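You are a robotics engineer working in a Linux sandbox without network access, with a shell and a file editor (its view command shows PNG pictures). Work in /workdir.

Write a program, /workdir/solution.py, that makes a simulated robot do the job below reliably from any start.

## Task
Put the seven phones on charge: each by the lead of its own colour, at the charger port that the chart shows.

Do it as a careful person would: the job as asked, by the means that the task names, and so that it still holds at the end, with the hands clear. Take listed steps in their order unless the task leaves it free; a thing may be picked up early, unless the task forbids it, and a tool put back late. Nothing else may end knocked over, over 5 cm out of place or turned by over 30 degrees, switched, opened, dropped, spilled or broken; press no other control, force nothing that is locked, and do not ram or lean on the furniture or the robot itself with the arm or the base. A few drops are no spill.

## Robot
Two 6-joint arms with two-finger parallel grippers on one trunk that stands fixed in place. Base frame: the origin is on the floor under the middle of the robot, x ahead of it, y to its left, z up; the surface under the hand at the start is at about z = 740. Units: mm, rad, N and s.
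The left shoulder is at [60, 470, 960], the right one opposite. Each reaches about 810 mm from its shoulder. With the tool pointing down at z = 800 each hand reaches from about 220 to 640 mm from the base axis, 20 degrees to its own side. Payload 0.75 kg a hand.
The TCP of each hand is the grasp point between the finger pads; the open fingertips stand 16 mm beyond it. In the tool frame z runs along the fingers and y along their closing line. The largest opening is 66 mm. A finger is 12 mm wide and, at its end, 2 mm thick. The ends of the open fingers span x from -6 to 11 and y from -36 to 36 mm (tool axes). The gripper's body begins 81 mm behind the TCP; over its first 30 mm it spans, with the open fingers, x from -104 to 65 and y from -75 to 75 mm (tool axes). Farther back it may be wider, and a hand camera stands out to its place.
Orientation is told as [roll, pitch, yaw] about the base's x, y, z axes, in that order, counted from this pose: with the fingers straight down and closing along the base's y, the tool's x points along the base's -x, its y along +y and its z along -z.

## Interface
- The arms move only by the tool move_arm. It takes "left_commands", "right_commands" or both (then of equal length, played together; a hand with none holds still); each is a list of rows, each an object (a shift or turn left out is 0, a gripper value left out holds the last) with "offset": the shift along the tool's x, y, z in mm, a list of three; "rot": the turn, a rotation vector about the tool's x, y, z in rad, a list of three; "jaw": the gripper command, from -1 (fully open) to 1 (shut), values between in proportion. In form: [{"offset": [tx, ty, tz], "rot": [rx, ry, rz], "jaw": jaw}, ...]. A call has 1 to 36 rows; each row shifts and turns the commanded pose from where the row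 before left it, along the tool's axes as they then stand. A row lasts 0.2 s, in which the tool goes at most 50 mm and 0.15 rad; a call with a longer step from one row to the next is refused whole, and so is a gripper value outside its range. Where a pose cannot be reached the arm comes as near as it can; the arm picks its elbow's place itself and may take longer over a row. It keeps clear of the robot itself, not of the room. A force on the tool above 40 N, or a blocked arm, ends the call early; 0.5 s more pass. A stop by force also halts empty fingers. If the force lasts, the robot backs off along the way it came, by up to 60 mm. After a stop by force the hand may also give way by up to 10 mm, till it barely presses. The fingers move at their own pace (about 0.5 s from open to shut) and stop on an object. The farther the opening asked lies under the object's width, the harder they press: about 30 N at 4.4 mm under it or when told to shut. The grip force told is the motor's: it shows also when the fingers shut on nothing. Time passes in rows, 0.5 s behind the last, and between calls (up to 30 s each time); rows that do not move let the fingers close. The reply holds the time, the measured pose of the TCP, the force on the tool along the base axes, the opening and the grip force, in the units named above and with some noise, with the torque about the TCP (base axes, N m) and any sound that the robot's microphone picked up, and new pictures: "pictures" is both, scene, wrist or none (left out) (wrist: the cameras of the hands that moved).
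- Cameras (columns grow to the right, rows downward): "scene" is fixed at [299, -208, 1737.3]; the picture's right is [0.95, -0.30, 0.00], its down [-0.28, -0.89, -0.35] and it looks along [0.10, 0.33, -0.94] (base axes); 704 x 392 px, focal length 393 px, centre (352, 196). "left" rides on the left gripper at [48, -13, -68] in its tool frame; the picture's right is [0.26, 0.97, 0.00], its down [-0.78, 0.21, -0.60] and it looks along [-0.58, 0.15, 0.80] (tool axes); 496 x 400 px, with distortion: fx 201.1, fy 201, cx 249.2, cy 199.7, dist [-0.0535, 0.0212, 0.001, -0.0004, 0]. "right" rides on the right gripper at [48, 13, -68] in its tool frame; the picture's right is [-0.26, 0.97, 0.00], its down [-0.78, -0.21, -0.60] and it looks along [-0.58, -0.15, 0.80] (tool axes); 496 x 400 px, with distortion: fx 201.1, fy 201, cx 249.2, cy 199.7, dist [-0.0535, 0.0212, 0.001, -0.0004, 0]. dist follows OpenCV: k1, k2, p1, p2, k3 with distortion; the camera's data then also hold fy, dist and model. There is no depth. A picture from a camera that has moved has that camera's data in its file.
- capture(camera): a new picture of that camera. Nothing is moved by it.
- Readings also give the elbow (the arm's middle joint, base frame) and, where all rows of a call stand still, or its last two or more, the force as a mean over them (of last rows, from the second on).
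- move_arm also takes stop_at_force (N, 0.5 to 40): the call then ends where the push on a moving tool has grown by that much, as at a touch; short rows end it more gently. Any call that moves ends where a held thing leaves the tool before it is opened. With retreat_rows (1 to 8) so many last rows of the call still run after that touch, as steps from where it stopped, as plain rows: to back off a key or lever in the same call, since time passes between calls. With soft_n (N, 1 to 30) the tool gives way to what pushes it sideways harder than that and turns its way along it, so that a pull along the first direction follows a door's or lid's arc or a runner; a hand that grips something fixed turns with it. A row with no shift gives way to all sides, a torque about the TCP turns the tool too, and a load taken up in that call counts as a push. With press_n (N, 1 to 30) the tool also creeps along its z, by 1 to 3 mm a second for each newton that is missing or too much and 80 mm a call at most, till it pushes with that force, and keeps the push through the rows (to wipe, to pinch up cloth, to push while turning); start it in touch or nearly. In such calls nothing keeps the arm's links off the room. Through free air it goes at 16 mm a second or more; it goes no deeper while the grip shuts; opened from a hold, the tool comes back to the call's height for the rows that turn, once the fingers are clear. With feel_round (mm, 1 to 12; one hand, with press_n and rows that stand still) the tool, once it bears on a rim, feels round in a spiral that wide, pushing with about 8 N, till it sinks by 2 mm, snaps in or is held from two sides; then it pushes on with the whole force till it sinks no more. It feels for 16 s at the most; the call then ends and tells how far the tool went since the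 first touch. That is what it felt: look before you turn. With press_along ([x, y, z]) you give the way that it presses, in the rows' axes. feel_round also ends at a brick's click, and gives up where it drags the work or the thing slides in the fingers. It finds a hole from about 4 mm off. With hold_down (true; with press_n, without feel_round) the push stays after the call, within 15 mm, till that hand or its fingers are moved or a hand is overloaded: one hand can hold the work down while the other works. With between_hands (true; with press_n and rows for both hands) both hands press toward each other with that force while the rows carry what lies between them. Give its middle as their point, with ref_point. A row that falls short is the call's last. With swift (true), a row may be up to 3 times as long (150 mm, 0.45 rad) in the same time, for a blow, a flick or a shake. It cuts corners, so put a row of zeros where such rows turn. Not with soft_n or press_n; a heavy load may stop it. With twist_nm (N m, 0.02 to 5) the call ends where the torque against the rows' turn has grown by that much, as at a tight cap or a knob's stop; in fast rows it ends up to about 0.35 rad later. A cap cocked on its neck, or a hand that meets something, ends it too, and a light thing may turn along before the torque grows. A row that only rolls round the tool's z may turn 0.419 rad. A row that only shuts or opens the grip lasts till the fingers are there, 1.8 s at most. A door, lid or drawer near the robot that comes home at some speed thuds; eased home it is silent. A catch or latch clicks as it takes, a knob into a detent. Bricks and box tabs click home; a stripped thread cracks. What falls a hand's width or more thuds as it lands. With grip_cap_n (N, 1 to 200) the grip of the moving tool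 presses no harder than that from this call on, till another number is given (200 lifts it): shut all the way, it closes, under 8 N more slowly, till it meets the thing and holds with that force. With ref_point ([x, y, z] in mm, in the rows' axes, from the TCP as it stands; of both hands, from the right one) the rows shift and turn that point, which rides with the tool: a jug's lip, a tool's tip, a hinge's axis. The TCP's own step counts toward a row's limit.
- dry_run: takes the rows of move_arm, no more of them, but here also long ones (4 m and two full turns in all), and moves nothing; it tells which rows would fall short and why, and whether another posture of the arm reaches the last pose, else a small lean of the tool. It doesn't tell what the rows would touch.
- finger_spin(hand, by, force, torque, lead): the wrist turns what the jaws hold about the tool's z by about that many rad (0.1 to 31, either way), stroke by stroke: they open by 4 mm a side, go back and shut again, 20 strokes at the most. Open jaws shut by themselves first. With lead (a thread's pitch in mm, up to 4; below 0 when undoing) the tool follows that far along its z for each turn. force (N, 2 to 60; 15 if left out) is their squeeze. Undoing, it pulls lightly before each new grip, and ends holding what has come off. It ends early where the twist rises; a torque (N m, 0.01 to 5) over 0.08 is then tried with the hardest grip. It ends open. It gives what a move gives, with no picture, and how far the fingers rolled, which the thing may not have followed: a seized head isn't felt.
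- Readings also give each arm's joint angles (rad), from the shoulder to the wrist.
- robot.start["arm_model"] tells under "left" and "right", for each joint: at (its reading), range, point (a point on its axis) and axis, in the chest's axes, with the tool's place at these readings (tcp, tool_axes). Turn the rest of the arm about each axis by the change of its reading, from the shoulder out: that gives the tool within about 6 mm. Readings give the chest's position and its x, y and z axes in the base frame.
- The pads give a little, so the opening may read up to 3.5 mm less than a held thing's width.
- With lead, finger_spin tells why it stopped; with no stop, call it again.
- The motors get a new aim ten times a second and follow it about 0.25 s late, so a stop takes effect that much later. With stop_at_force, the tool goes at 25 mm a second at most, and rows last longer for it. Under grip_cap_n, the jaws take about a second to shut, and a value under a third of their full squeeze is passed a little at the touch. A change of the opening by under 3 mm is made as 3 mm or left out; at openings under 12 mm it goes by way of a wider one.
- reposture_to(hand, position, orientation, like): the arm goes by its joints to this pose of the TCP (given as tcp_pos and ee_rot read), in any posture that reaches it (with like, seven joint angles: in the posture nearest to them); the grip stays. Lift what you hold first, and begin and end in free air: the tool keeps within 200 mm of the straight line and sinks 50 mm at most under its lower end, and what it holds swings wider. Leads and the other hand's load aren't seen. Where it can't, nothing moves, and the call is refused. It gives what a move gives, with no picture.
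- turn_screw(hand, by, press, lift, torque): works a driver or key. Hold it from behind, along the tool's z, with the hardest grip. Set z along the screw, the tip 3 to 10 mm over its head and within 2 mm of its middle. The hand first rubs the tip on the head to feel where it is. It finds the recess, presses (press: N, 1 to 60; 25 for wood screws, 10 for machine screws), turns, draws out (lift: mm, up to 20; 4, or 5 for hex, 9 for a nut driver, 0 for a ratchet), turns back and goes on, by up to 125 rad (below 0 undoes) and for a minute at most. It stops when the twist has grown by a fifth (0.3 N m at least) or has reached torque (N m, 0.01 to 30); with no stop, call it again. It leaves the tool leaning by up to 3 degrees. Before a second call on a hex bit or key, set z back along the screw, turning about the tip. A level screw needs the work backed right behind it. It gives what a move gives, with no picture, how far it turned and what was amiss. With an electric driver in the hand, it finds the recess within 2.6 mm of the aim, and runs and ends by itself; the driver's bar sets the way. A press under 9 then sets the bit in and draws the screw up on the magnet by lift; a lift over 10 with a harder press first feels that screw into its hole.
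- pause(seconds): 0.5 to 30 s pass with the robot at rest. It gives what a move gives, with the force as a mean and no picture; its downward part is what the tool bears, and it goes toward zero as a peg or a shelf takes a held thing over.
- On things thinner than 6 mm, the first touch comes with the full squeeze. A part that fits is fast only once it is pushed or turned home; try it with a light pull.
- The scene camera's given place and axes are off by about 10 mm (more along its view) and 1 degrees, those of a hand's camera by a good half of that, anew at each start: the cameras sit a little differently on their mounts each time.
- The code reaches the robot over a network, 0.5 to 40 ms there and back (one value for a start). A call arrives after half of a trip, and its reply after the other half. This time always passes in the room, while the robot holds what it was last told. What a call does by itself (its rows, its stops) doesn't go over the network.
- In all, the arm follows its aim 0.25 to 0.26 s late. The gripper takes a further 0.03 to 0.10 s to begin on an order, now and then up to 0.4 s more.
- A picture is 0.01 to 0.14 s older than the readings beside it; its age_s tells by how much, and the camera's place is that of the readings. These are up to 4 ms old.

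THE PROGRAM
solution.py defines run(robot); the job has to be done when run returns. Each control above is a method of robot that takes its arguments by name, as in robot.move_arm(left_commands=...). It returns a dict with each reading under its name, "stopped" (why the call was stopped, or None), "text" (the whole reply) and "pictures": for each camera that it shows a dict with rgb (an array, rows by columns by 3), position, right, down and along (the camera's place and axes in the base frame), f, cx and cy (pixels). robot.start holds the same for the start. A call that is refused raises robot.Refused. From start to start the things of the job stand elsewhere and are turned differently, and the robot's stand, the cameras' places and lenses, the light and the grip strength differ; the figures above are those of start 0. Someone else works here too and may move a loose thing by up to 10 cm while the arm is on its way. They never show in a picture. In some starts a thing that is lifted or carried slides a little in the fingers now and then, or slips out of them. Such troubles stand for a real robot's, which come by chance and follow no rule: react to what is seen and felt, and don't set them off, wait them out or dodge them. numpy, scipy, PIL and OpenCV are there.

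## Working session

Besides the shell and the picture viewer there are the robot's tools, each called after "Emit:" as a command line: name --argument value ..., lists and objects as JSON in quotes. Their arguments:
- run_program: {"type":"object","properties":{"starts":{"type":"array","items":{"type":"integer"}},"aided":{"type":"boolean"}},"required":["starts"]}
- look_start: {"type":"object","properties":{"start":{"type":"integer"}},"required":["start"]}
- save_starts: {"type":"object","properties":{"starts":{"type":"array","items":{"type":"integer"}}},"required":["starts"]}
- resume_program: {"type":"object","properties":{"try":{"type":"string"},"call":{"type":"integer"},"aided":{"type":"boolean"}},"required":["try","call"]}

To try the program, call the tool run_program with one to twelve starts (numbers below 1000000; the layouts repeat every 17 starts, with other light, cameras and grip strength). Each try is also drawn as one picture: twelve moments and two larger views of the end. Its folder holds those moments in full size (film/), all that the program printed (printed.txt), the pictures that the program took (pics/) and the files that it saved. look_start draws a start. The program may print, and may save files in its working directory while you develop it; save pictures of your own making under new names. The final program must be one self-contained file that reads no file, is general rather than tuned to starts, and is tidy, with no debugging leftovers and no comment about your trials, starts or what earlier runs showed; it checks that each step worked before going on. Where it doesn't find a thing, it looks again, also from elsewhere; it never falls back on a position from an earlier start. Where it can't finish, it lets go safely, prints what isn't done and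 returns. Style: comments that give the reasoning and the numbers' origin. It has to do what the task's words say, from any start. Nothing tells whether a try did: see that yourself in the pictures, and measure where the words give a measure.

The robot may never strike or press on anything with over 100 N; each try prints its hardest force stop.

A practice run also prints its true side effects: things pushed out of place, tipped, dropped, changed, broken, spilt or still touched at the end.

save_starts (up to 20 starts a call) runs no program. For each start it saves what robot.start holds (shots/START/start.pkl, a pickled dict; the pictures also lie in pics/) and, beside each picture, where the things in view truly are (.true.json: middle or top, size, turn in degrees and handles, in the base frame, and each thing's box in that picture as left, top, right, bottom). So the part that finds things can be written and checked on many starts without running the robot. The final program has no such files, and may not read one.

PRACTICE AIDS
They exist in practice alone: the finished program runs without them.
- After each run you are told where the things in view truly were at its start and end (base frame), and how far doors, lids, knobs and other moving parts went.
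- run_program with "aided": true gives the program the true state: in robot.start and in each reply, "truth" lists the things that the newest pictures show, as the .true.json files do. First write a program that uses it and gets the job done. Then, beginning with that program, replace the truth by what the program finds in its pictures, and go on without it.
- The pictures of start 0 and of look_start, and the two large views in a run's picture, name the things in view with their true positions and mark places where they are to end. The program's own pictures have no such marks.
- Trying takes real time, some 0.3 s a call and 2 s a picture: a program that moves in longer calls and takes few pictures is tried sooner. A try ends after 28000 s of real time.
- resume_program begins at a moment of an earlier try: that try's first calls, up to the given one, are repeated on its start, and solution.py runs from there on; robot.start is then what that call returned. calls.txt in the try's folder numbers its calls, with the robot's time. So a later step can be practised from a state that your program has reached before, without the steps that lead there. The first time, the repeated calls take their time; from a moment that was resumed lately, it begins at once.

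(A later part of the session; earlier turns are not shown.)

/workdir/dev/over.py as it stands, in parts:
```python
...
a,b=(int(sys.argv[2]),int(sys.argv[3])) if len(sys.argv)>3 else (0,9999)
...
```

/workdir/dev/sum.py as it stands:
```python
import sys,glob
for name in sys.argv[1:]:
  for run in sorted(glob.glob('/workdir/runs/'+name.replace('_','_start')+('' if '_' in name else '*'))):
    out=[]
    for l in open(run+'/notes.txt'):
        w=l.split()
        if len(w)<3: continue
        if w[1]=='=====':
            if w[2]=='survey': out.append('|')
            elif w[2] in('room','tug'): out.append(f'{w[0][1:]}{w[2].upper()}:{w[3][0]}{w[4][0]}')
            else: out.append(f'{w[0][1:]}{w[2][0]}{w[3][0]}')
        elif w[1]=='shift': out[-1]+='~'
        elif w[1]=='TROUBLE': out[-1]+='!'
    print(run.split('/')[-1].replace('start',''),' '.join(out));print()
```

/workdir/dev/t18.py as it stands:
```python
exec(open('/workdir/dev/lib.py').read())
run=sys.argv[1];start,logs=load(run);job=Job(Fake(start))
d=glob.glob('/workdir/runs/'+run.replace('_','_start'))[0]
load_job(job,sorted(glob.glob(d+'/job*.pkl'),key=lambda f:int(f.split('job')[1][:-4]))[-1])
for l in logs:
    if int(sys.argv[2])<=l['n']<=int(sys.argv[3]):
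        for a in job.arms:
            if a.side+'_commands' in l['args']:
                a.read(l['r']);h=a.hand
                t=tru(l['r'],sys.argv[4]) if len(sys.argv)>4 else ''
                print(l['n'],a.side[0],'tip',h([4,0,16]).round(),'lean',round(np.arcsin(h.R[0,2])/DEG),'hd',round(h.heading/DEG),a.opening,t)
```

```bash
cd /workdir; cat src/d_arm.py; cat dev/devbase.py
```

```text
# ---------------------------------------------------------------- the arms

DOWN = np.diag([-1.0, 1.0, -1.0])  # the tool's axes with the fingers straight down
JOINTS = [0, 1, 3, 4, 5, 6]  # the third of the seven readings belongs to no joint


def aim(point, lean, heading=0.0):
    """A hand pose whose fingers lean forward from straight down and face along `heading`."""
    return Pose(turn(heading * Z) @ turn(-lean * Y) @ DOWN, point)


class Chain:
    """One arm's kinematics, from the robot's own model."""

    def __init__(self, start, side):
        model = start["arm_model"][side]
        chest = np.array(start["chest position"])
        self.at = np.array(model["at"])[JOINTS]
        self.limits = np.array(model["range"])[JOINTS]
        self.points = np.array(model["point"])[JOINTS] + chest
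        self.axes = unit(np.array(model["axis"])[JOINTS])
        self.tool = Pose(Rotation.from_matrix(np.array(model["tool_axes"]).T).as_matrix(), model["tcp"] + chest)

    def forward(self, q):
        """Tool pose and its Jacobian."""
        link, points, axes = Pose(), [], []
        for point, axis, R in zip(self.points, self.axes, turn(self.axes * (q - self.at)[:, None])):
            points.append(link(point))
            axes.append(link.R @ axis)
            link = link @ Pose(R, point - R @ point)
        tool = link @ self.tool
        return tool, np.vstack([np.cross(axes, tool.p - np.array(points)).T, np.array(axes).T])

    def solve(self, pose, q):
        """Joint angles near q that give this pose, or None."""
        q = np.array(q, float)
        for _ in range(40):
            tool, J = self.forward(q)
            step = np.linalg.lstsq(J, pose.minus(tool), rcond=None)[0]
            if abs(step).max() < 1e-6:
                return q
            q += step * min(1, 0.4 / abs(step).max())
        return None

    def posture(self, pose):
        """The one set of joint angles for this pose with the elbow up and the wrist bent its usual way."""
        away = pose.p - self.points[0]
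        turned = self.axes[0, 2] * np.arctan2(away[1], away[0])
        q = self.solve(pose, [turned, 0.6, 1.6, -0.5, 0.8, turned + 0.5])
        if q is not None and np.sin(q[4]) < 0:
            q = self.solve(pose, q * [1, 1, 1, 1, -1, 1] + [0, 0, 0, np.pi, 0, np.pi])
        if q is None:
            return None
        q = (q + np.pi) % (2 * np.pi) - np.pi
        return q if ((q > self.limits[:, 0] + 0.02) & (q < self.limits[:, 1] - 0.02)).all() else None


class Arm:
    """Moves one hand in the station's frame and learns, from every picture, where it truly is.

    A Kalman filter holds the station's place in the base frame (x, y, z, yaw), the six joints'
    zero errors, what is left of the camera mount's error, and a small local error (gear play)
    that fades as the hand moves on.
    """
    STATIC = np.r_[100, 100, 4, 0.2, np.array([1.2, 0.6, 0.6, 3.5, 2, 3.5]) * DEG, [0.7] * 3, [0.3 * DEG] * 3]
    LOCAL = np.r_[[0.5] * 3, [0.15 * DEG] * 3]
    STIFFNESS = 1e3 * np.array([76, 220, 232, 58, 120, 20])  # N mm per rad, from torque and lag in a push

    def __init__(self, robot, side):
        self.robot, self.side = robot, side
        self.sign = 1 if side == "left" else -1
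        self.chain = Chain(robot.start, side)
        self.mount = nominal_mount(side)
        self.state = np.r_[500.0, 100.0, TABLE_Z, np.zeros(19)]  # a rough middle of the table
        self.doubt = np.diag(np.r_[self.STATIC, self.LOCAL] ** 2)
        self.q = self.wood = None
        self.read(robot.start)
        self.command = self.told

    def read(self, reply):
        def own(name):
            return np.array(reply[f"{self.side}_{name}"], float)
        self.told = Pose(Rotation.from_euler("xyz", own("ee_rot")).as_matrix() @ DOWN, own("tcp_pos"))
        # Joint readings come in steps of 0.1 degree, 1 mm at the hand; the pose reads ten times finer.
        coarse = own("joint angles")[JOINTS]
        tool, J = self.chain.forward(coarse)
        weighted = J.T @ spread([0.05] * 3, [0.03 * DEG] * 3)
        q = coarse + np.linalg.solve(weighted @ J + spread([0.1 * DEG] * 6), weighted @ self.told.minus(tool))
        if self.q is not None:
            keep = np.r_[np.ones(16), np.full(6, np.exp(-abs(q - self.q).sum() / 0.3))]
            self.state *= keep
            self.doubt = self.doubt * np.outer(keep, keep) + np.diag(np.r_[np.zeros(16), self.LOCAL ** 2] * (1 - keep ** 2))
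        self.q, self.reply = q, reply
        self.opening, self.force = float(own("opening")), own("force")

    @staticmethod
    def station_in_base(state):
        return Pose(turn(state[3] * Z), state[:3])

    def in_base(self, vector):
        return turn(self.state[3] * Z) @ vector

    def camera_at(self, q, state):
        tool = self.chain.forward(q + state[4:10])[0]
        return (self.station_in_base(state).inv() @ tool @ self.mount.moved(state[10:16])).moved(state[16:])

    @property
    def camera(self):
        return self.camera_at(self.q, self.state)

    @property
    def hand(self):
        return self.camera @ self.mount.inv()

    def joints_for(self, hand):
        """The readings at which the fingers would truly have this pose, or None."""
        camera = (hand @ self.mount).moved(-self.state[16:])
        q = self.chain.posture(self.station_in_base(self.state) @ camera @ self.mount.moved(self.state[10:16]).inv())
        return None if q is None else q - self.state[4:10]

    # ---- seeing

    def picture(self):
        pictures = self.reply["pictures"] or self.robot.capture(camera=self.side)["pictures"]
        picture = Picture(pictures[self.side])
        picture.fingers = finger_mask(picture, self.mount, self.opening)
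        self.wood = wood_in(picture) if self.wood is None else self.wood
        picture.balanced = (picture.rgb * WOOD / self.wood).astype(np.float32)
        return picture

    def camera_slopes(self):
        camera = self.camera
        return slopes(lambda step: self.camera_at(self.q, self.state + step).minus(camera), len(self.state))

    def learn(self, fit):
        """Takes in a measured camera pose."""
        before = self.state
        noise = np.linalg.inv(fit.information + spread([1e3] * 3, [10] * 3))
        for _ in range(3):
            H = self.camera_slopes()
            gain = self.doubt @ H.T @ np.linalg.inv(H @ self.doubt @ H.T + noise)
            self.state = before + gain @ (fit.pose.minus(self.camera) + H @ (self.state - before))
        self.doubt = self.doubt - gain @ H @ self.doubt

    def locate(self, picture, afresh=False, covered=0):
        """Matches the station to the picture and learns from it. Returns the fit, or None."""
        hidden = cv2.dilate(picture.fingers | covered, np.ones((7, 7)))

        def usable(camera, edges, uv):
            return ~behind_charger(camera.p, edges.points) & (sample(hidden, uv) == 0)

        H = self.camera_slopes()
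        doubt = H @ self.doubt @ H.T
        if afresh:
            guesses = search_station(picture, self.told @ self.mount, hidden)
            prior = spread([20] * 3, [3 * DEG] * 3)
        else:
            draws = np.random.default_rng(0).multivariate_normal(np.zeros(6), doubt, 12)
            guesses = [self.camera] + [self.camera.moved(1.5 * draw) for draw in draws]
            prior = np.linalg.inv(9 * doubt)
        fits = []
        for guess in guesses:
            fits.append(fit_edges([(picture, picture.value, STATION, usable)], guess, prior, (5, 4, 3, 2, 2, 1.5, 1.5)))
            if fits[-1].share > 0.8 and not afresh:
                break
        # A right match seats over 80 % of the edges that leads do not cover, a wrong one under half.
        fit = max(fits, key=lambda f: len(f.seated), default=None)
        if fit is None or fit.share < 0.55 or len(fit.seated) < 25:
            return None
        self.learn(fit)
        return fit

    # ---- moving

    def rows_to(self, pose, pace=35.0, count=1):
        """Rows that take the command straight to this base-frame pose at `pace` mm a row."""
        start, change, rows = self.command, pose.minus(self.command), []
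        count = max(count, int(np.ceil(max(np.linalg.norm(change[:3]) / pace, np.linalg.norm(change[3:]) / 0.12))))
        for k in range(1, count + 1):
            # The robot keeps only tenths of a millimetre of a row, so the rest is carried on.
            step = self.command.inv() @ start.moved(change * k / count)
            offset, rot = step.p.round(1), turn_vector(step.R).round(3)
            rows.append({"offset": offset.tolist(), "rot": rot.tolist()})
            self.command = self.command @ Pose(turn(rot), offset)
        return rows

    def play(self, rows, look, **options):
        for first in range(0, len(rows), 36):
            if look and first + 36 >= len(rows):
                options["pictures"] = "wrist"
            try:
                self.read(self.robot.move_arm(**{f"{self.side}_commands": rows[first:first + 36]}, **options))
                stop = self.reply["stopped"]
            except self.robot.Refused as refusal:
                stop = refusal
            if stop:
                self.command = self.told
                raise Trouble(stop)

    def finish(self, rows, opening=None, look=False, **options):
        """Plays the rows, with the fingers going to `opening` on the way, and comes to rest."""
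        # A picture is older than its readings, so the arm must stand still before it is taken.
        rows = rows + [{}, {}]
        if opening is not None:
            rows[0]["jaw"] = 1 - opening / 33
        self.play(rows, look, **options)

    def needs(self, hand):
        q = self.joints_for(hand)
        if q is None:
            raise Trouble(f"the {self.side} hand cannot reach {hand.p.round()}")
        return q

    def go(self, hand, pace=20.0, **more):
        """Straight to this hand pose."""
        self.finish(self.rows_to(self.chain.forward(self.needs(hand))[0], pace), **more)

    def swing(self, q, **more):
        """To these joint angles by the joints, which never folds the wrist through its dead point."""
        start = self.chain.solve(self.command, self.q)
        start = self.q if start is None else start
        goal = self.chain.forward(q)[0].p
        count = int(max(abs(q - start).max() / 0.12, np.linalg.norm(goal - self.command.p) / 32)) + 1
        floor, rows = min(goal[2], self.command.p[2]), []
        for k in range(1, count + 1):
            # The joints' way is an arc, which must not sag toward the table.
            pose = self.chain.forward(start + (q - start) * k / count)[0]
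            rows += self.rows_to(pose.shifted(max(floor - pose.p[2], 0) * Z), 45.0)
        self.finish(rows, **more)

    def travel(self, hand, **more):
        self.swing(self.needs(hand), **more)

    def nudge(self, shift, pace=10.0, **more):
        """Shifts the command, and so keeps what earlier nudges did against the joints' friction."""
        self.finish(self.rows_to(self.command.shifted(self.in_base(shift)), pace, 2), **more)

    def rise(self):
        """Up to where the fingertips pass 25 mm over the phones."""
        if self.hand.p[2] < 100:
            self.nudge((105 - self.hand.p[2]) * Z, pace=20)

    def grip(self, opening, look=False):
        self.finish([{}], opening, look)

    def ease(self, hand):
        """Degrees to spare at this pose before the wrist's dead point, a joint's stop or a straight elbow."""
        q = self.joints_for(hand)
        if q is None:
            return -np.inf
        stops = np.minimum(q - self.chain.limits[:, 0], self.chain.limits[:, 1] - q).min()
        return min(q[4] - 8 * DEG, 2 * (stops - 2 * DEG), (q[2] - 30 * DEG) / 2, (130 * DEG - abs(q[3])) / 3) / DEG

    def give(self, point, force):
        """How far the command must lie beyond the hand (base frame) to push with `force` at its `point`."""
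        tool, J = self.chain.forward(self.q)
        force = self.in_base(force)
        return J @ (J.T @ np.r_[force, np.cross(tool.R @ point, force)] / self.STIFFNESS)


class Trouble(Exception):
    """A step did not work out."""


import pickle, time, os, sys, gzip
np.set_printoptions(suppress=True, linewidth=200, precision=2, legacy='1.25')
SC=np.r_[1,1,1,57.3,57.3,57.3]
RESUME=None;CAP=1000;OVERVIEW=False;DBG=[];LOG=[];SNAPS=[];NOTE=[];CALL=[0]
class Spy:
    """records every call"""
    def __init__(s,robot): s.robot=robot;s.start=robot.start;s.Refused=robot.Refused;s.n=0
    def __getattr__(s,name):
        f=getattr(s.robot,name)
        def g(**k):
            r=f(**k);s.n+=1;CALL[0]=s.n
            LOG.append(dict(n=s.n,name=name,args=k,r=dict(r,pictures={c:{a:b for a,b in p.items() if a!='rgb'} for c,p in r['pictures'].items()})));return r
        return g
def fmt(x):
    if isinstance(x,(float,np.floating)): return '%.2f'%x
    if isinstance(x,tuple): return '('+' '.join(fmt(y) for y in x)+')'
    return str(x)
def note(*a):
    with open('notes.txt','a') as f: f.write('#%d '%CALL[0]+' '.join(fmt(x) for x in a)+'\n')
def show(pic,cam,items,sc=3,box=None):
    im=cv2.resize(pic.rgb[:,:,::-1],None,fx=sc,fy=sc,interpolation=cv2.INTER_CUBIC).clip(0,255).astype(np.uint8)
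    for plug,pose in items:
        e=plug_outline(plug,(pose.inv()@cam).p);uv=pic.pixels(cam.inv()(pose(e.points)))
        for u in uv[::2]: cv2.circle(im,(int((u[0]+.5)*sc),int((u[1]+.5)*sc)),1,(255,255,0) if plug is WIDE else (255,0,255),-1)
        u=pic.pixels(cam.inv()(pose([plug.tongue,0,0])));cv2.circle(im,(int((u[0]+.5)*sc),int((u[1]+.5)*sc)),1,(0,0,255),-1)
    if box:
        u=pic.pixels(cam.inv()(items[0][1]([-8,0,0])));im=cv2.getRectSubPix(im,(box*sc,box*sc),(float(u[0]*sc),float(u[1]*sc)))
    return im[::-1,::-1].copy()
def snap(pic,cam,plug,pose):
    os.makedirs('snaps',exist_ok=True);im=show(pic,cam,[(plug,pose)],3,100);cv2.putText(im,str(CALL[0]),(3,14),0,.5,(255,255,255),1)
    SNAPS.append(0);cv2.imwrite('snaps/%04d_%d.png'%(CALL[0],len(SNAPS)),im)
def save_job(job,name=None):
    k=lambda e:(e.colour,e.plug.name)
    pickle.dump(dict(arms={a.side:dict(state=a.state,doubt=a.doubt,wood=a.wood,mount=(a.mount.R,a.mount.p),command=(a.command.R,a.command.p)) for a in job.arms},
      parked=[a.side for a in job.parked],seen={k(e):(v.R,v.p) for e,v in job.seen.items()},seated=[k(e) for e in job.seated],offered=[k(e) for e in job.offered],leeway={k(e):v for e,v in job.leeway.items()},
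      mouths={k(e):v for e,v in job.mouths.items()},current=job.current,clutter=job.clutter.astype(np.float16),leads={c:(10*v).astype(np.uint8) for c,v in job.leads.items()}),gzip.open(name or 'job%d.pkl'%CALL[0],'wb',1))
def load_job(job,name):
    d=pickle.load((gzip.open if open(name,'rb').read(2)==b'\x1f\x8b' else open)(name,'rb'));E=lambda k:End(k[0],{'wide':WIDE,'narrow':NARROW}[k[1]])
    for a in job.arms:
        v=d['arms'][a.side];a.state=v['state'];a.doubt=v['doubt'];a.wood=v['wood'];a.mount=Pose(*v['mount']);a.command=Pose(*v['command'])
    job.parked={a for a in job.arms if a.side in d['parked']}
    job.seen={E(k):Pose(*v) for k,v in d['seen'].items()};job.seated={E(k) for k in d['seated']};job.offered={E(k) for k in d['offered']}
    job.leeway={E(k):v for k,v in d.get('leeway',{}).items()}
    job.mouths={E(k):v for k,v in d['mouths'].items()};job.clutter=d['clutter'].astype(np.float32);job.current=d.get('current');job.leads={c:(v/10).astype(np.float32) for c,v in d.get('leads',job.leads).items()}
def dump(start=None):
    pickle.dump((start,LOG),open('log.pkl','wb'))
def tru(r,name):
    for t in r.get('truth') or []:
        if t['name']==name: return t['centre'],t['yaw'],t['tilt']
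def extra(r):
    return [l for l in r['text'].split('\n') if not l.startswith(('left','right','chest','clock'))]
PORTS=dict(red=2,white=1,green=5,yellow=3,blue=4,purple=7,orange=6);SLOTS=dict(zip('red white green yellow blue purple orange'.split(),range(7)))
def ortho(pic,cam,z=4.0,sc=1.5,box=(110,-290,330,-330)):
    x,y=np.meshgrid(np.arange(box[0],box[1],-1/sc),np.arange(box[2],box[3],-1/sc),indexing='ij')
    uv=pic.pixels(cam.inv()(np.stack([x,y,np.full_like(x,z)],-1)))
    ok=pic.inside(uv)&(sample(pic.fingers,uv)==0)
    return (sample(pic.rgb,uv)*ok[...,None])[:,:,::-1].clip(0,255).astype(np.uint8)
def overview(job,y=0,label=''):
    if not OVERVIEW: return
    arm,pic=job.overlook(np.array([-150.,y,0]),300)
    im=ortho(pic,arm.camera);cv2.putText(im,'%d %s'%(CALL[0],label),(3,20),0,.7,(255,255,255),2)
    os.makedirs('over',exist_ok=True);cv2.imwrite('over/%04d.png'%CALL[0],im)
MOS={}
def mosaic(arm,p,first,last):
    x,y=np.meshgrid(np.arange(110,-290,-1.),np.arange(450,-450,-1.),indexing='ij');P=np.stack([x,y,np.full_like(x,3)],-1)
    if first: MOS.update(im=np.zeros(x.shape+(3,),np.float32),best=np.zeros(x.shape))
    uv=p.pixels(arm.camera.inv()(P));ok=p.inside(uv)&(sample(p.fingers,uv)==0)
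    q=ok/np.linalg.norm(P-arm.camera.p,axis=-1);m=q>MOS['best'];MOS['im'][m]=sample(p.balanced,uv)[m];MOS['best'][m]=q[m]
    if last:
        im=MOS['im'][:,:,::-1].clip(0,255).astype(np.uint8).copy();cv2.putText(im,str(CALL[0]),(3,390),0,.8,(255,255,255),2)
        os.makedirs('mos',exist_ok=True);cv2.imwrite('mos/%04d.png'%CALL[0],im)
def traced(pic,cam,way):
    im=ortho(pic,cam,2).copy();cv2.putText(im,'%d trace'%CALL[0],(3,20),0,.7,(255,255,255),2)
    for q in way: cv2.circle(im,(int((330-q[1])*1.5),int((110-q[0])*1.5)),1,(0,0,0),-1)
    os.makedirs('over',exist_ok=True);cv2.imwrite('over/%04d.png'%CALL[0],im)
```

```bash
cd /workdir; python3 dev/sum.py 021; cat dev/over.py dev/ov.py dev/n.sh dev/snaps.py dev/pics.py; ls runs/021_start4 runs/021_start4/over runs/021_start4/mos
```

```text
021_0 | 29rw 69rn | 117ROOM:gn~ 136gw 174gn | 218pw 254pn | 300bw 335bn | 451yn 489yw | 534ww 579wn | 624ow 660on |

021_1 | 29rw 68rn | 114ROOM:bw~ 132pn 178pn 216pw | 264gw 303gn~! 319gn~! 337TUG:gn 350gn! 366gn! 379TUG:gn 392gn! 409gn! 425TUG:gn! | 440ROOM:gn~ 459bw 496bn | 545yn 584yw | 632ww 670wn | 716ow! 720ow 757on | 802gw 840gn | 895rw |

021_10 | 35pn 69pw | 115ROOM:gn~ 133gw 170gn | 214bw~ 230bw~ 246bw~ 262bw 300bn! 337bn | 385yn 443yw | 490rw 529rn | 578ww 617wn | 663ow 698on |

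021_11 | 28gw 65gn~ 81gn | 127bw~ 143bw 181bn | 225yn 260yw | 307rw 346rn | 398ww 436wn | 482pn 517pw | 567ow~ 583ow~ 599ow 707on |

021_12 | 28gw 64gn~! 76gn | 121ROOM:bw~ 138pn 175pn 282pw~! 291pw~! 307TUG:pw 319pw | 363bw! 382bw 423bn 465bn! 483bn | 526yw 564yn! 575TUG:yn 588yn! 628yn | 679gn~! 687gn! 703TUG:gn 715gn! 735gn! 756TUG:gn! 757gn! 776gn! 792TUG:gn | 818rw 857rn! 868TUG:rn 881rn | 930ww |

021_13 | 47rw 85rn | 130ww~ 147ww 184wn~! 199wn | 259yn 294yw | 343rn! 354TUG:rn! 366rn! 377TUG:rn! 379rn! 390TUG:rn 403rn! 430rn | 476gw 512gn | 560ROOM:bw~ 577pn! 596pn 633pw~ 650pw | 715ow 753on | 822bw 861bn |

021_2 | 45gw 82gn! 98gn | 142rw 181rn | 227ww 263wn | 307bw~ 323bw 361bn | 409yn 445yw | 489pn! 503pn! 620TUG:pn 632pn 668pw | 723bw~! 737bw! 750TUG:bw! 752bw~! 757bw~! 766TUG:bw 778bw~! 796bw~! 801TUG:bw! 804bn! 825bn! 846TUG:bn 858bn~! 863bn~! 868TUG:bn 880bn! 881TUG:bn! 891bn! | 923ow |

021_4 | 28ROOM:gn~ 47gw 85gn! 103gn! 121TUG:gn 133gn! 135gn! 151TUG:gn 163gn! 165gn! 183TUG:gn | 205pn~ 222pn 258pw~! 266pw~ 283pw! 353TUG:pw 365pw! 378pw! 400TUG:pw! 411pw! | 447bw~ 463bw 499bn | 545ROOM:gn~ 563yn 599yw | 644rw 682rn | 729ww 767wn | 810ow~ 826ow~ 842ow 882on | 931gw |

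021_5 | 29ROOM:bw~ 46pn~ 63pn! 70pn~! 88TUG:pn! 100pn~! 118pn! 146TUG:pn 158pn! 161pw | 211rw 250rn | 299ww 338wn! 350wn | 397gw 432gn 477gn | 492yw 529yn | 574gw! 587TUG:gw! 597gw! 609TUG:gw! 615gw! 626TUG:gw! 632gw! 643TUG:gw! 649gw! 651TUG:gw! 657gw! 668TUG:gw! | 690bw~ 706bw 748bn | 794ow 853ow! 881ow 909on |

021_6 | 29ROOM:rn~ 47rw 86rn | 131gw 170gn | 239gw! 251TUG:gw! 261gw! 273TUG:gw! 283gw! 295TUG:gw 307gw | 358ww 395wn | 440gn | 483pw 521pn | 568bw~ 584bw~ 600bw 635bn | 687yn 723yw | 771ow 807on | 862gw |

021_7 | 29rw 68rn | 122ww 164wn | 210gw 247gn | 292yw 330yn | 373pn 409pw | 455bw~ 471bw 511bn | 556ow 594on | 646gw | 693ow |

021_9 | 35ROOM:bw~ 53pn~ 69pn 106pw~ 123pw | 170gw 207gn | 253bw 316bn! 336bn 383bn | 430yn 468yw | 514rw 553rn | 604ww 645wn | 691ow 730on |

import sys,glob,cv2,numpy as np
run=glob.glob('/workdir/runs/'+sys.argv[1].replace('_','_start'))[0]
a,b=(int(sys.argv[2]),int(sys.argv[3])) if len(sys.argv)>3 else (0,9999)
cols=int(sys.argv[4]) if len(sys.argv)>4 else 3;sc=float(sys.argv[5]) if len(sys.argv)>5 else .6
ims=[cv2.resize(cv2.imread(f),None,fx=sc,fy=sc,interpolation=cv2.INTER_AREA) for f in sorted(glob.glob(run+'/over/*.png')) if a<=int(f.split('/')[-1][:4])<=b]
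while len(ims)%cols: ims.append(np.zeros_like(ims[0]))
cv2.imwrite('/workdir/v/a.png',np.vstack([np.hstack(ims[i:i+cols]) for i in range(0,len(ims),cols)]))
import sys,glob,cv2,numpy as np
# cols scale run:call,call ...   (first overview at or after each call)
cols=int(sys.argv[1]);sc=float(sys.argv[2]);ims=[]
for a in sys.argv[3:]:
    r,cs=a.split(':');fs=sorted(glob.glob('/workdir/runs/'+r.replace('_','_start')+'/over/*.png'))
    for c in cs.split(','):
        f=next((f for f in fs if int(f[-8:-4])>=int(c)),fs[-1]);im=cv2.imread(f)[:480];cv2.putText(im,r,(3,470),0,1,(255,255,255),2)
        ims.append(cv2.resize(im,None,fx=sc,fy=sc,interpolation=cv2.INTER_AREA))
while len(ims)%cols: ims.append(np.zeros_like(ims[0]))
cv2.imwrite('/workdir/v/a.png',np.vstack([np.hstack(ims[i:i+cols]) for i in range(0,len(ims),cols)]))
#!/bin/bash
# dev/n.sh run_start from:to ...
r=$(ls -d /workdir/runs/${1/_/_start} | head -1); shift
for a in "$@"; do awk -v a=${a%:*} -v b=${a#*:} '{n=substr($1,2)+0} n>=a&&n<=b' $r/notes.txt | grep -v " gap \| down " | cut -c1-${W:-125}; echo; done
import sys,glob,cv2,numpy as np
run=glob.glob('/workdir/runs/'+sys.argv[1].replace('_','_start'))[0]
a,b=(int(sys.argv[2]),int(sys.argv[3])) if len(sys.argv)>3 else (0,9999)
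ims=[cv2.imread(f) for f in sorted(glob.glob(run+'/snaps/*.png')) if a<=int(f.split('/')[-1][:4])<=b]
cols=int(sys.argv[4]) if len(sys.argv)>4 else 6
while len(ims)%cols: ims.append(np.zeros_like(ims[0]))
cv2.imwrite('/workdir/v/a.png',np.vstack([np.hstack(ims[i:i+cols]) for i in range(0,len(ims),cols)]))
exec(open('/workdir/dev/lib.py').read())
# run cols scale calls...
cols=int(sys.argv[2]);sc=float(sys.argv[3]);_,logs=load(sys.argv[1]);ims=[]
for n in map(int,sys.argv[4:]):
    l=[l for l in logs if l['n']<=n and l['r']['pictures']][-1]
    for k,p in l['r']['pictures'].items():
        im=rgb(p)[:,:,::-1]
        if k!='scene': im=im[::-1,::-1]
        im=cv2.resize(im,(int(496*sc),int(400*sc)),interpolation=cv2.INTER_CUBIC);cv2.putText(im,str(l['n']),(3,16),0,.6,(0,255,255),1);ims.append(im)
grid(ims,cols,'/workdir/v/a.png')
runs/021_start4:
calls.txt
film
film.png
job103.pkl
job121.pkl
job133.pkl
job135.pkl
job151.pkl
job163.pkl
job165.pkl
job183.pkl
job19.pkl
job196.pkl
job205.pkl
job222.pkl
job258.pkl
job266.pkl
job28.pkl
job283.pkl
job353.pkl
job365.pkl
job378.pkl
job400.pkl
job411.pkl
job430.pkl
job447.pkl
job463.pkl
job47.pkl
job499.pkl
job536.pkl
job545.pkl
job563.pkl
job599.pkl
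job635.pkl
job644.pkl
job682.pkl
job720.pkl
job729.pkl
job767.pkl
job801.pkl
job810.pkl
job826.pkl
job842.pkl
job85.pkl
job882.pkl
job921.pkl
job931.pkl
job969.pkl
log.pkl
mos
notes.txt
over
pics
printed.txt
snaps
solution.py

runs/021_start4/mos:
0028.png
0205.png
0439.png
0545.png
0644.png
0729.png
0810.png
0931.png
0978.png

runs/021_start4/over:
0047.png
0085.png
0122.png
0152.png
0184.png
0196.png
0258.png
0354.png
0401.png
0430.png
0499.png
0536.png
0563.png
0599.png
0635.png
0682.png
0720.png
0767.png
0801.png
0882.png
0921.png
0968.png
0969.png
```

```bash
cd /workdir; python3 - <<'E'
import cv2,numpy as np
ims=[cv2.imread(f'runs/021_start4/mos/{n}.png') for n in ('0028','0205','0439','0978')]
cv2.imwrite('v/b.png',np.vstack([np.hstack(ims[:2]),np.hstack(ims[2:])]))
E
python3 dev/over.py 021_4 40 440 3 .6; dev/n.sh 021_4 85:205
```

```text
#85 ===== green narrow 21.62
#86   find [-192.75  -40.      0.  ] narrow 0.79 0.79 [-134.67   43.79    4.16] 60.68
#86   grip (14 0.29 left 30.00 15)
#88   aim 0.45 30 [-3.67 -4.22 -1.92 -2.4  -0.86 -4.53] [-138.33   39.57    2.24]
#89   aim 0.36 24 [-4.11 -2.65 -2.07 -1.04 -1.33 -1.28] [-138.78   41.14    2.1 ]
#93   shut 12.00 29.70 [-0.66  0.84  0.16  0.01 -0.59  0.33]
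#96   measure 0.55 21 [-1.42  0.11 -0.39 -0.52 18.81 -1.54] 12.00
#96 TROUBLE the plug cannot be made out between the fingers
#97   place [-150.   80.    4.] 0.00 0.03 163.34
#97   lay False
#103 ===== green narrow 23.36
#104   find [-162.75   80.      0.  ] narrow 0.70 0.70 [-150.27   94.69    4.56] 15.85
#106   find [-180.  110.    0.] narrow 0.88 0.88 [-150.01   94.59    4.52] 16.84
#106   grip (14 0.05 left 30.00 15)
#108   aim 0.81 54 [ 0.08  0.36  1.33 -1.92 -3.7  -1.01] [-149.94   94.95    5.84]
#109   aim 0.73 49 [ 0.16 -0.15  0.28  2.82 -4.3  -0.57] [-149.77   94.8     6.12]
#113   shut 13.90 30.00 [ 0.38  0.71  0.15  0.16 -0.54  1.  ]
#114 TROUBLE the fingers are 13.9 mm apart, which is not the plug's width
#115   place [-130.   60.    4.] 0.00 0.71 46.46
#115   lay False
#121 ===== tug green narrow
#122   tug 56 [-123.29   73.77    2.  ] 10.00 [-200.     73.77    2.  ] left 30.00
#128   shut 1.10 29.80 [-0.72 -1.34  0.16  0.04 -0.75  0.02]
#133 ===== green narrow 28.77
#134 TROUBLE stopped in row 8 (left hand): the force on the tool passed its limit at 48 N (the readings are from after the st
#135 ===== green narrow 28.86
#136   find [-172.75   73.77    0.  ] narrow 0.92 0.92 [-193.03   80.98    4.57] 19.84
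#136   grip (14 0.14 left 30.00 15)
#138   aim 0.78 53 [ 2.15  0.86 -0.86 -1.78 -2.95 -0.34] [-190.88   81.85    3.71]
#139   aim 0.79 53 [ 3.3   1.6  -1.46 -6.77 -4.62 -0.3 ] [-187.58   83.45    2.25]
#143   shut 13.90 30.00 [ 0.59 -0.06  0.82 -0.66 -1.01  0.36]
#144 TROUBLE the fingers are 13.9 mm apart, which is not the plug's width
#145   place [-150.   80.    4.] 0.00 0.03 37.09
#145   lay False
#151 ===== tug green narrow
#152   tug 61 [-152.58   69.11    2.  ] -14.00 [-200.     69.11    2.  ] left 30.00
#158   shut 13.90 30.00 [ 0.11  0.98  0.99 -0.61 -1.11  0.34]
#163 ===== green narrow 33.22
#164 TROUBLE stopped in row 6 (left hand): the force on the tool passed its limit at 52 N (the readings are from after the st
#165 ===== green narrow 33.32
#168   find [-180.  110.    0.] narrow 0.88 0.88 [-201.3    77.73    4.48] 24.16
#168   grip (14 0.10 left 30.00 15)
#170   aim 0.82 55 [-0.01  0.38  1.6  -3.75 -6.59  0.1 ] [-201.31   78.11    6.08]
#171   aim 0.72 49 [ 2.53  1.48 -1.48 -2.18 -5.51 -0.83] [-198.78   79.59    4.6 ]
#175   shut 13.90 30.30 [-1.23  3.62 -0.47 -0.35 -0.57  1.22]
#176 TROUBLE the fingers are 13.9 mm apart, which is not the plug's width
#177   place [-160.   90.    4.] 0.01 0.00 37.49
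#177   lay False
#183 ===== tug green narrow
#184   tug 62 [-169.4   96.     2. ] 10.00 [-200.   96.    2.] left 30.00
#190   shut 2.10 30.60 [-0.76  0.46  0.05 -0.63 -0.51  0.33]
#196 ===== survey 39.25
#205   seen red wide 0.96 [-92.61 208.39   4.42] 18.68
#205   seen white wide 0.96 [-155.46  337.29    5.3 ] 37.36
#205   seen white narrow 0.76 [-128.57  299.08    4.1 ] 36.66
#205   seen red narrow 0.90 [-78.48 160.06   3.78] 18.22
#205   seen yellow narrow 0.97 [-58.4   58.12   3.9 ] -33.79
#205   seen yellow wide 0.95 [-31.71  95.68   4.21] -33.26
#205   seen purple wide 0.97 [-34.47 -64.45   4.24] -27.39
#205   seen purple narrow 0.91 [ -51.37 -111.61    3.81] -24.78
#205   seen blue wide 0.99 [-131.52 -182.81    4.33] 27.57
#205   seen blue narrow 0.92 [-111.86 -224.59    3.9 ] 27.67
#205   seen orange narrow 0.95 [-126.46 -338.78    3.89] 29.41
#205   seen orange wide 0.80 [-147.09 -297.84    4.31] 28.78
#205 order purple blue yellow red white orange 4.30 [('pb', 1.8), ('yr', 2.2)]
#205 ===== purple narrow 47.56
```

View /workdir/v/b.png

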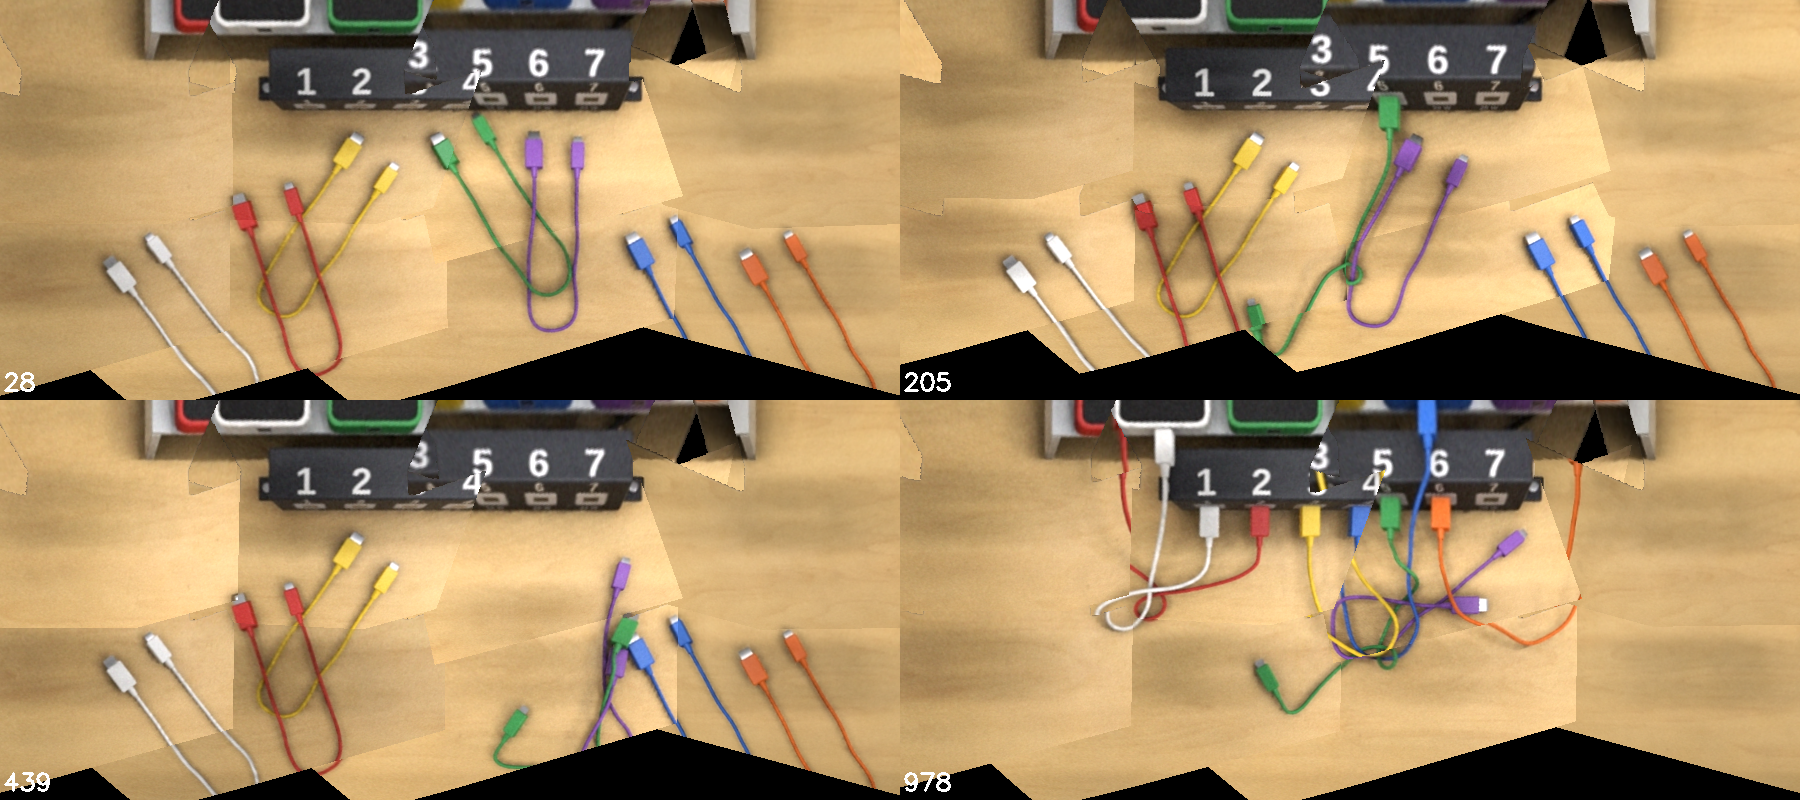

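View /workdir/v/a.png

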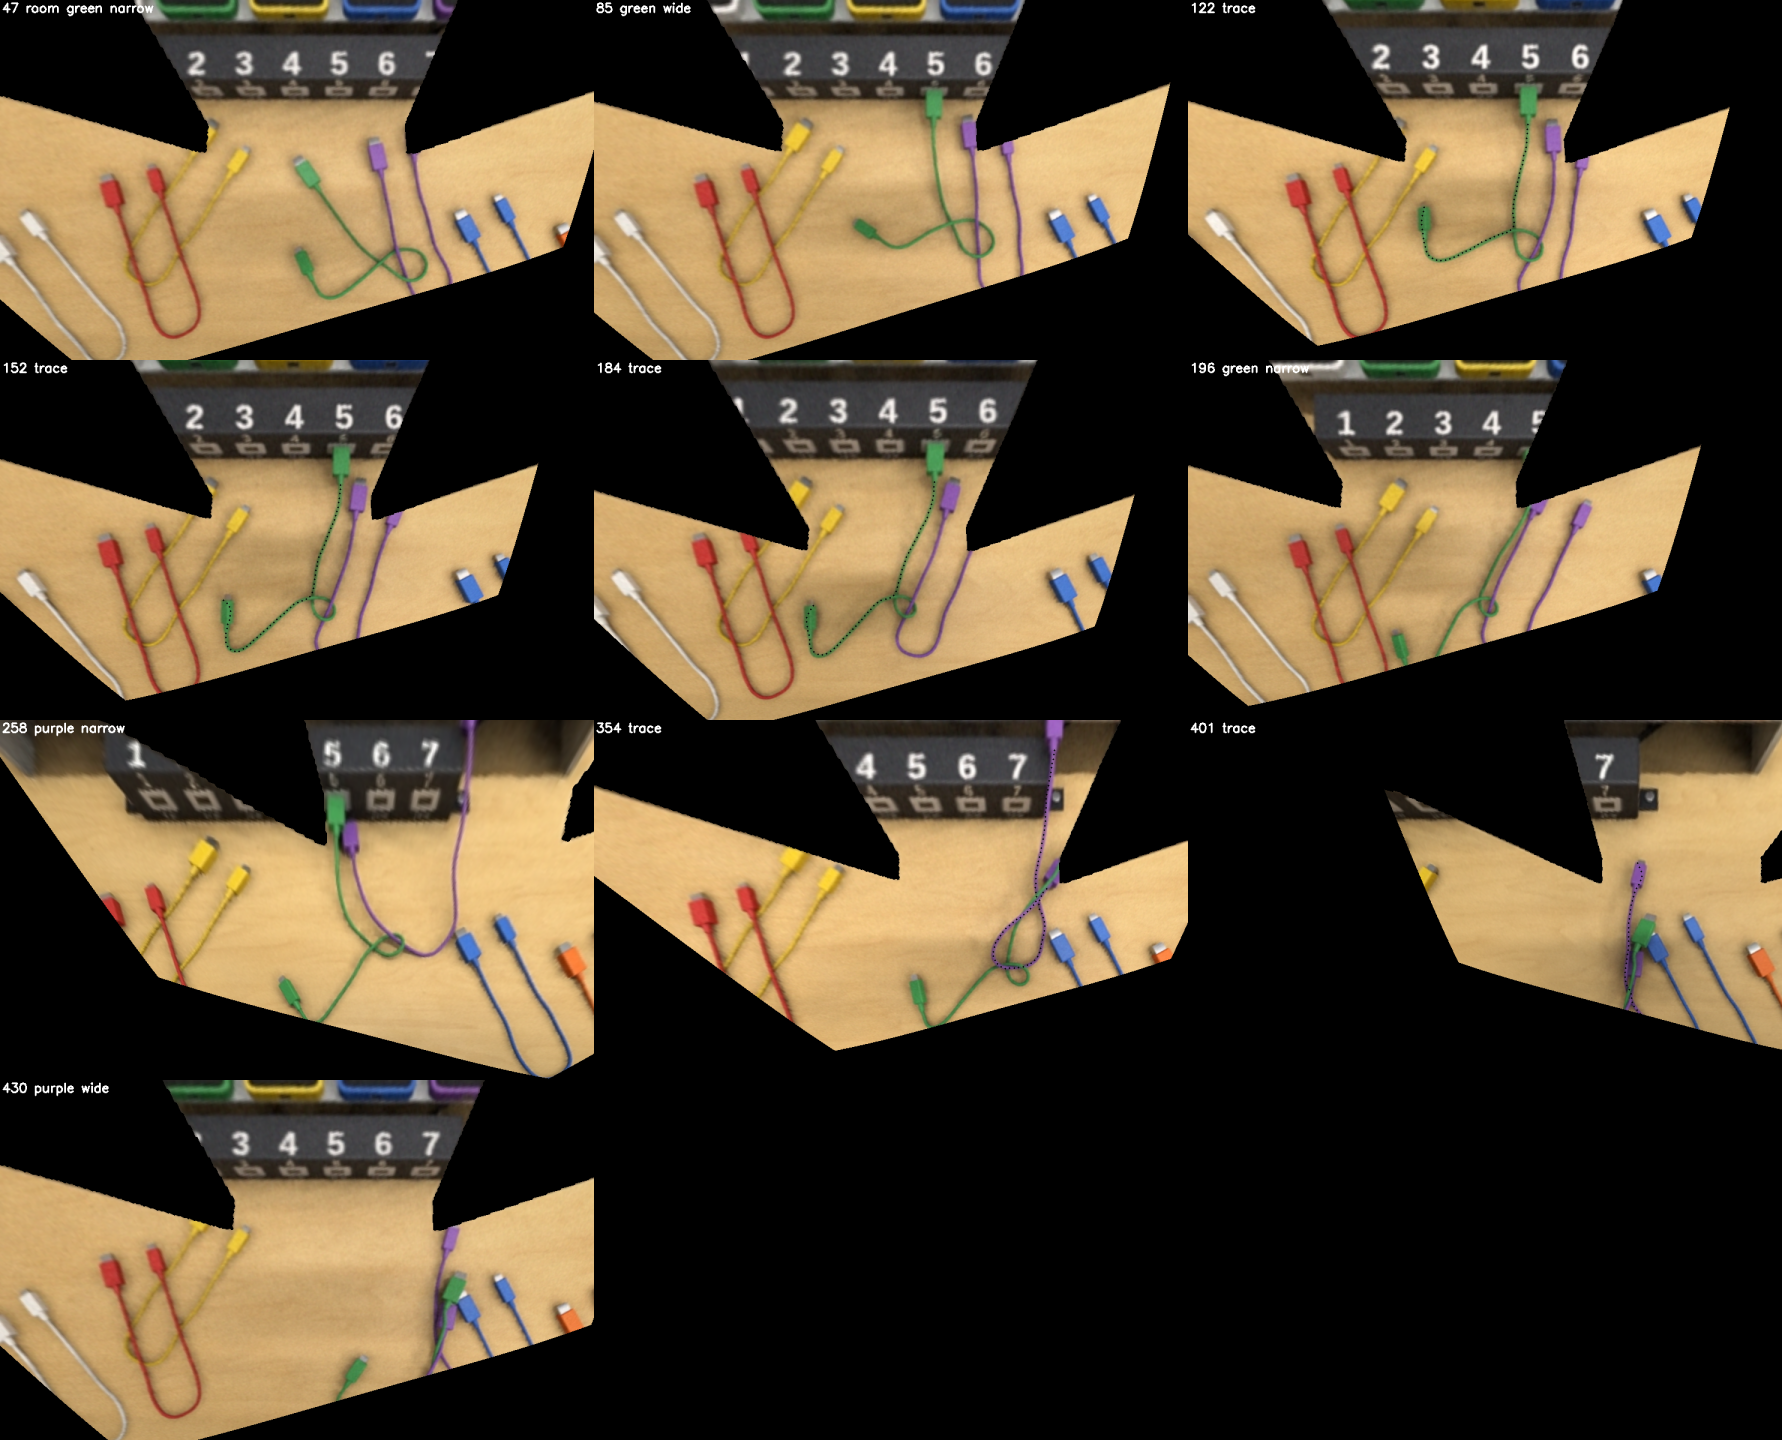

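```bash
cd /workdir; python3 dev/snaps.py 021_4 28 200 6; cp v/a.png v/b.png; python3 dev/pics.py 021_4 3 1.2 89 96 109 134 139 164; python3 dev/t18.py 021_4 85 180 "narrow green plug" | head -60
```

```text
85 l tip [-113.  -12.  204.] lean -8 hd 1 65.9 ([367.0, 170.0, 748.0], -32.0, 61)
86 l tip [-168.  -38.   91.] lean -7 hd 0 65.9 ([367.0, 170.0, 748.0], -32.0, 61)
87 l tip [-137.   33.   91.] lean 14 hd 61 24.1 ([367.0, 170.0, 748.0], -32.0, 61)
88 l tip [-137.   32.   57.] lean 14 hd 61 24.1 ([367.0, 170.0, 748.0], -32.0, 61)
89 l tip [-137.   31.   22.] lean 15 hd 61 24.1 ([367.0, 170.0, 748.0], -32.0, 61)
90 l tip [-140.   31.   12.] lean 15 hd 61 24.1 ([367.0, 170.0, 748.0], -32.0, 61)
91 l tip [-140.   32.    7.] lean 15 hd 61 24.1 ([367.0, 170.0, 748.0], -32.0, 61)
92 l tip [-141.   32.    3.] lean 15 hd 61 24.1 ([367.0, 170.0, 748.0], -32.0, 61)
93 l tip [-142.   32.    3.] lean 15 hd 61 12.0 ([367.0, 170.0, 748.0], -30.0, 62)
94 l tip [-146.   35.   65.] lean 14 hd 61 12.0 ([364.0, 173.0, 811.0], -30.0, 62)
95 l tip [-9. 82. 70.] lean 30 hd 0 12.0 ([500.0, 222.0, 814.0], -90.0, 61)
96 l tip [-5. 82. 67.] lean 31 hd 0 12.0 ([504.0, 221.0, 811.0], -91.0, 62)
97 l tip [-8. 84. 65.] lean 30 hd 0 12.0 ([501.0, 223.0, 809.0], -91.0, 61)
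98 l tip [-160.   81.   79.] lean 30 hd 0 12.0 ([349.0, 220.0, 824.0], -90.0, 61)
99 l tip [-159.   81.   15.] lean 31 hd 0 12.0 ([349.0, 220.0, 761.0], -90.0, 62)
100 l tip [-159.   82.    5.] lean 31 hd 0 12.0 ([349.0, 221.0, 751.0], -90.0, 62)
101 l tip [-159.   81.    5.] lean 31 hd 0 23.9 ([348.0, 224.0, 748.0], -76.0, 84)
102 l tip [-183.   81.   38.] lean 30 hd 0 23.9 ([350.0, 232.0, 747.0], -74.0, 90)
103 l tip [-189.   86.   87.] lean 30 hd 0 23.9 ([350.0, 232.0, 747.0], -74.0, 90)
104 l tip [-125.   98.   87.] lean -8 hd 0 65.5 ([350.0, 232.0, 747.0], -74.0, 90)
105 l tip [-65. -46. 116.] lean 2 hd 0 65.5 ([350.0, 232.0, 747.0], -74.0, 90)
106 l tip [-141.  124.  139.] lean -8 hd 0 65.5 ([350.0, 232.0, 747.0], -74.0, 90)
107 l tip [-160.   92.   87.] lean 28 hd 17 23.9 ([350.0, 232.0, 747.0], -74.0, 90)
108 l tip [-159.   90.   59.] lean 29 hd 17 23.9 ([350.0, 232.0, 747.0], -74.0, 90)
109 l tip [-159.   90.   24.] lean 29 hd 16 23.9 ([350.0, 232.0, 747.0], -74.0, 90)
110 l tip [-160.   92.   11.] lean 29 hd 16 23.9 ([350.0, 232.0, 747.0], -74.0, 90)
111 l tip [-163.   92.    6.] lean 29 hd 16 23.9 ([350.0, 232.0, 747.0], -74.0, 90)
112 l tip [-163.   93.    3.] lean 29 hd 16 23.8 ([350.0, 232.0, 747.0], -74.0, 90)
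113 l tip [-163.   92.    3.] lean 29 hd 16 13.9 ([350.0, 232.0, 747.0], -73.0, 90)
114 l tip [-168.   95.   66.] lean 29 hd 16 13.9 ([346.0, 236.0, 810.0], -73.0, 89)
115 l tip [-169.   97.   73.] lean 28 hd 16 13.9 ([345.0, 237.0, 817.0], -73.0, 89)
116 l tip [-144.   62.   81.] lean 30 hd 0 13.9 ([370.0, 202.0, 825.0], -89.0, 90)
117 l tip [-140.   59.   17.] lean 31 hd 0 13.9 ([374.0, 198.0, 761.0], -90.0, 90)
118 l tip [-140.   59.    5.] lean 31 hd 0 13.9 ([373.0, 199.0, 749.0], -90.0, 90)
119 l tip [-141.   58.    4.] lean 30 hd 0 23.8 ([377.0, 202.0, 748.0], -84.0, 84)
120 l tip [-163.   62.   36.] lean 30 hd 0 23.8 ([380.0, 206.0, 748.0], -81.0, 83)
121 l tip [-168.   65.   87.] lean 29 hd 0 23.8 ([380.0, 206.0, 748.0], -81.0, 83)
122 l tip [-111.  -15.  152.] lean -8 hd 0 65.5 ([380.0, 206.0, 748.0], -81.0, 83)
123 l tip [-151.   71.   86.] lean 29 hd 10 23.6 ([380.0, 206.0, 748.0], -81.0, 83)
124 l tip [-149.   69.   24.] lean 30 hd 10 23.6 ([380.0, 206.0, 748.0], -81.0, 83)
125 l tip [-153.   68.   11.] lean 30 hd 10 23.6 ([380.0, 206.0, 748.0], -81.0, 83)
126 l tip [-153.   68.    7.] lean 30 hd 10 23.6 ([380.0, 206.0, 748.0], -81.0, 83)
127 l tip [-154.   69.    3.] lean 30 hd 10 23.2 ([380.0, 206.0, 748.0], -81.0, 83)
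128 l tip [-155.   67.    3.] lean 30 hd 10 1.1 ([379.0, 210.0, 748.0], -78.0, 82)
129 l tip [-158.   68.    5.] lean 30 hd 10 1.1 ([376.0, 211.0, 750.0], -77.0, 81)
130 l tip [-226.   76.    9.] lean 31 hd 0 1.1 ([308.0, 215.0, 754.0], -87.0, 82)
131 l tip [-226.   76.    9.] lean 31 hd 0 24.1 ([309.0, 215.0, 747.0], -73.0, 90)
132 l tip [-231.   74.   18.] lean 30 hd 0 24.1 ([308.0, 217.0, 747.0], -71.0, 90)
133 l tip [-231.   75.   19.] lean 30 hd 0 24.1 ([308.0, 217.0, 747.0], -71.0, 90)
134 l tip [-189.   90.    6.] lean 7 hd 0 65.2 ([308.0, 217.0, 747.0], -71.0, 90)
135 l tip [-194.   94.   82.] lean 6 hd -1 65.9 ([308.0, 217.0, 747.0], -71.0, 90)
136 l tip [-156.   80.   85.] lean -8 hd 0 65.9 ([308.0, 217.0, 747.0], -71.0, 90)
137 l tip [-205.   75.   86.] lean 28 hd 20 23.2 ([308.0, 217.0, 747.0], -71.0, 90)
138 l tip [-203.   74.   56.] lean 29 hd 20 23.2 ([308.0, 217.0, 747.0], -71.0, 90)
139 l tip [-203.   73.   20.] lean 29 hd 19 23.2 ([308.0, 217.0, 747.0], -71.0, 90)
140 l tip [-201.   76.   11.] lean 29 hd 19 23.2 ([308.0, 217.0, 747.0], -71.0, 90)
141 l tip [-201.   77.    6.] lean 29 hd 19 23.2 ([308.0, 217.0, 747.0], -71.0, 90)
142 l tip [-201.   78.    3.] lean 29 hd 19 23.2 ([308.0, 217.0, 747.0], -71.0, 90)
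143 l tip [-201.   78.    3.] lean 29 hd 19 13.9 ([308.0, 218.0, 747.0], -71.0, 90)
144 l tip [-205.   83.   72.] lean 28 hd 19 13.9 ([305.0, 223.0, 815.0], -70.0, 89)
```

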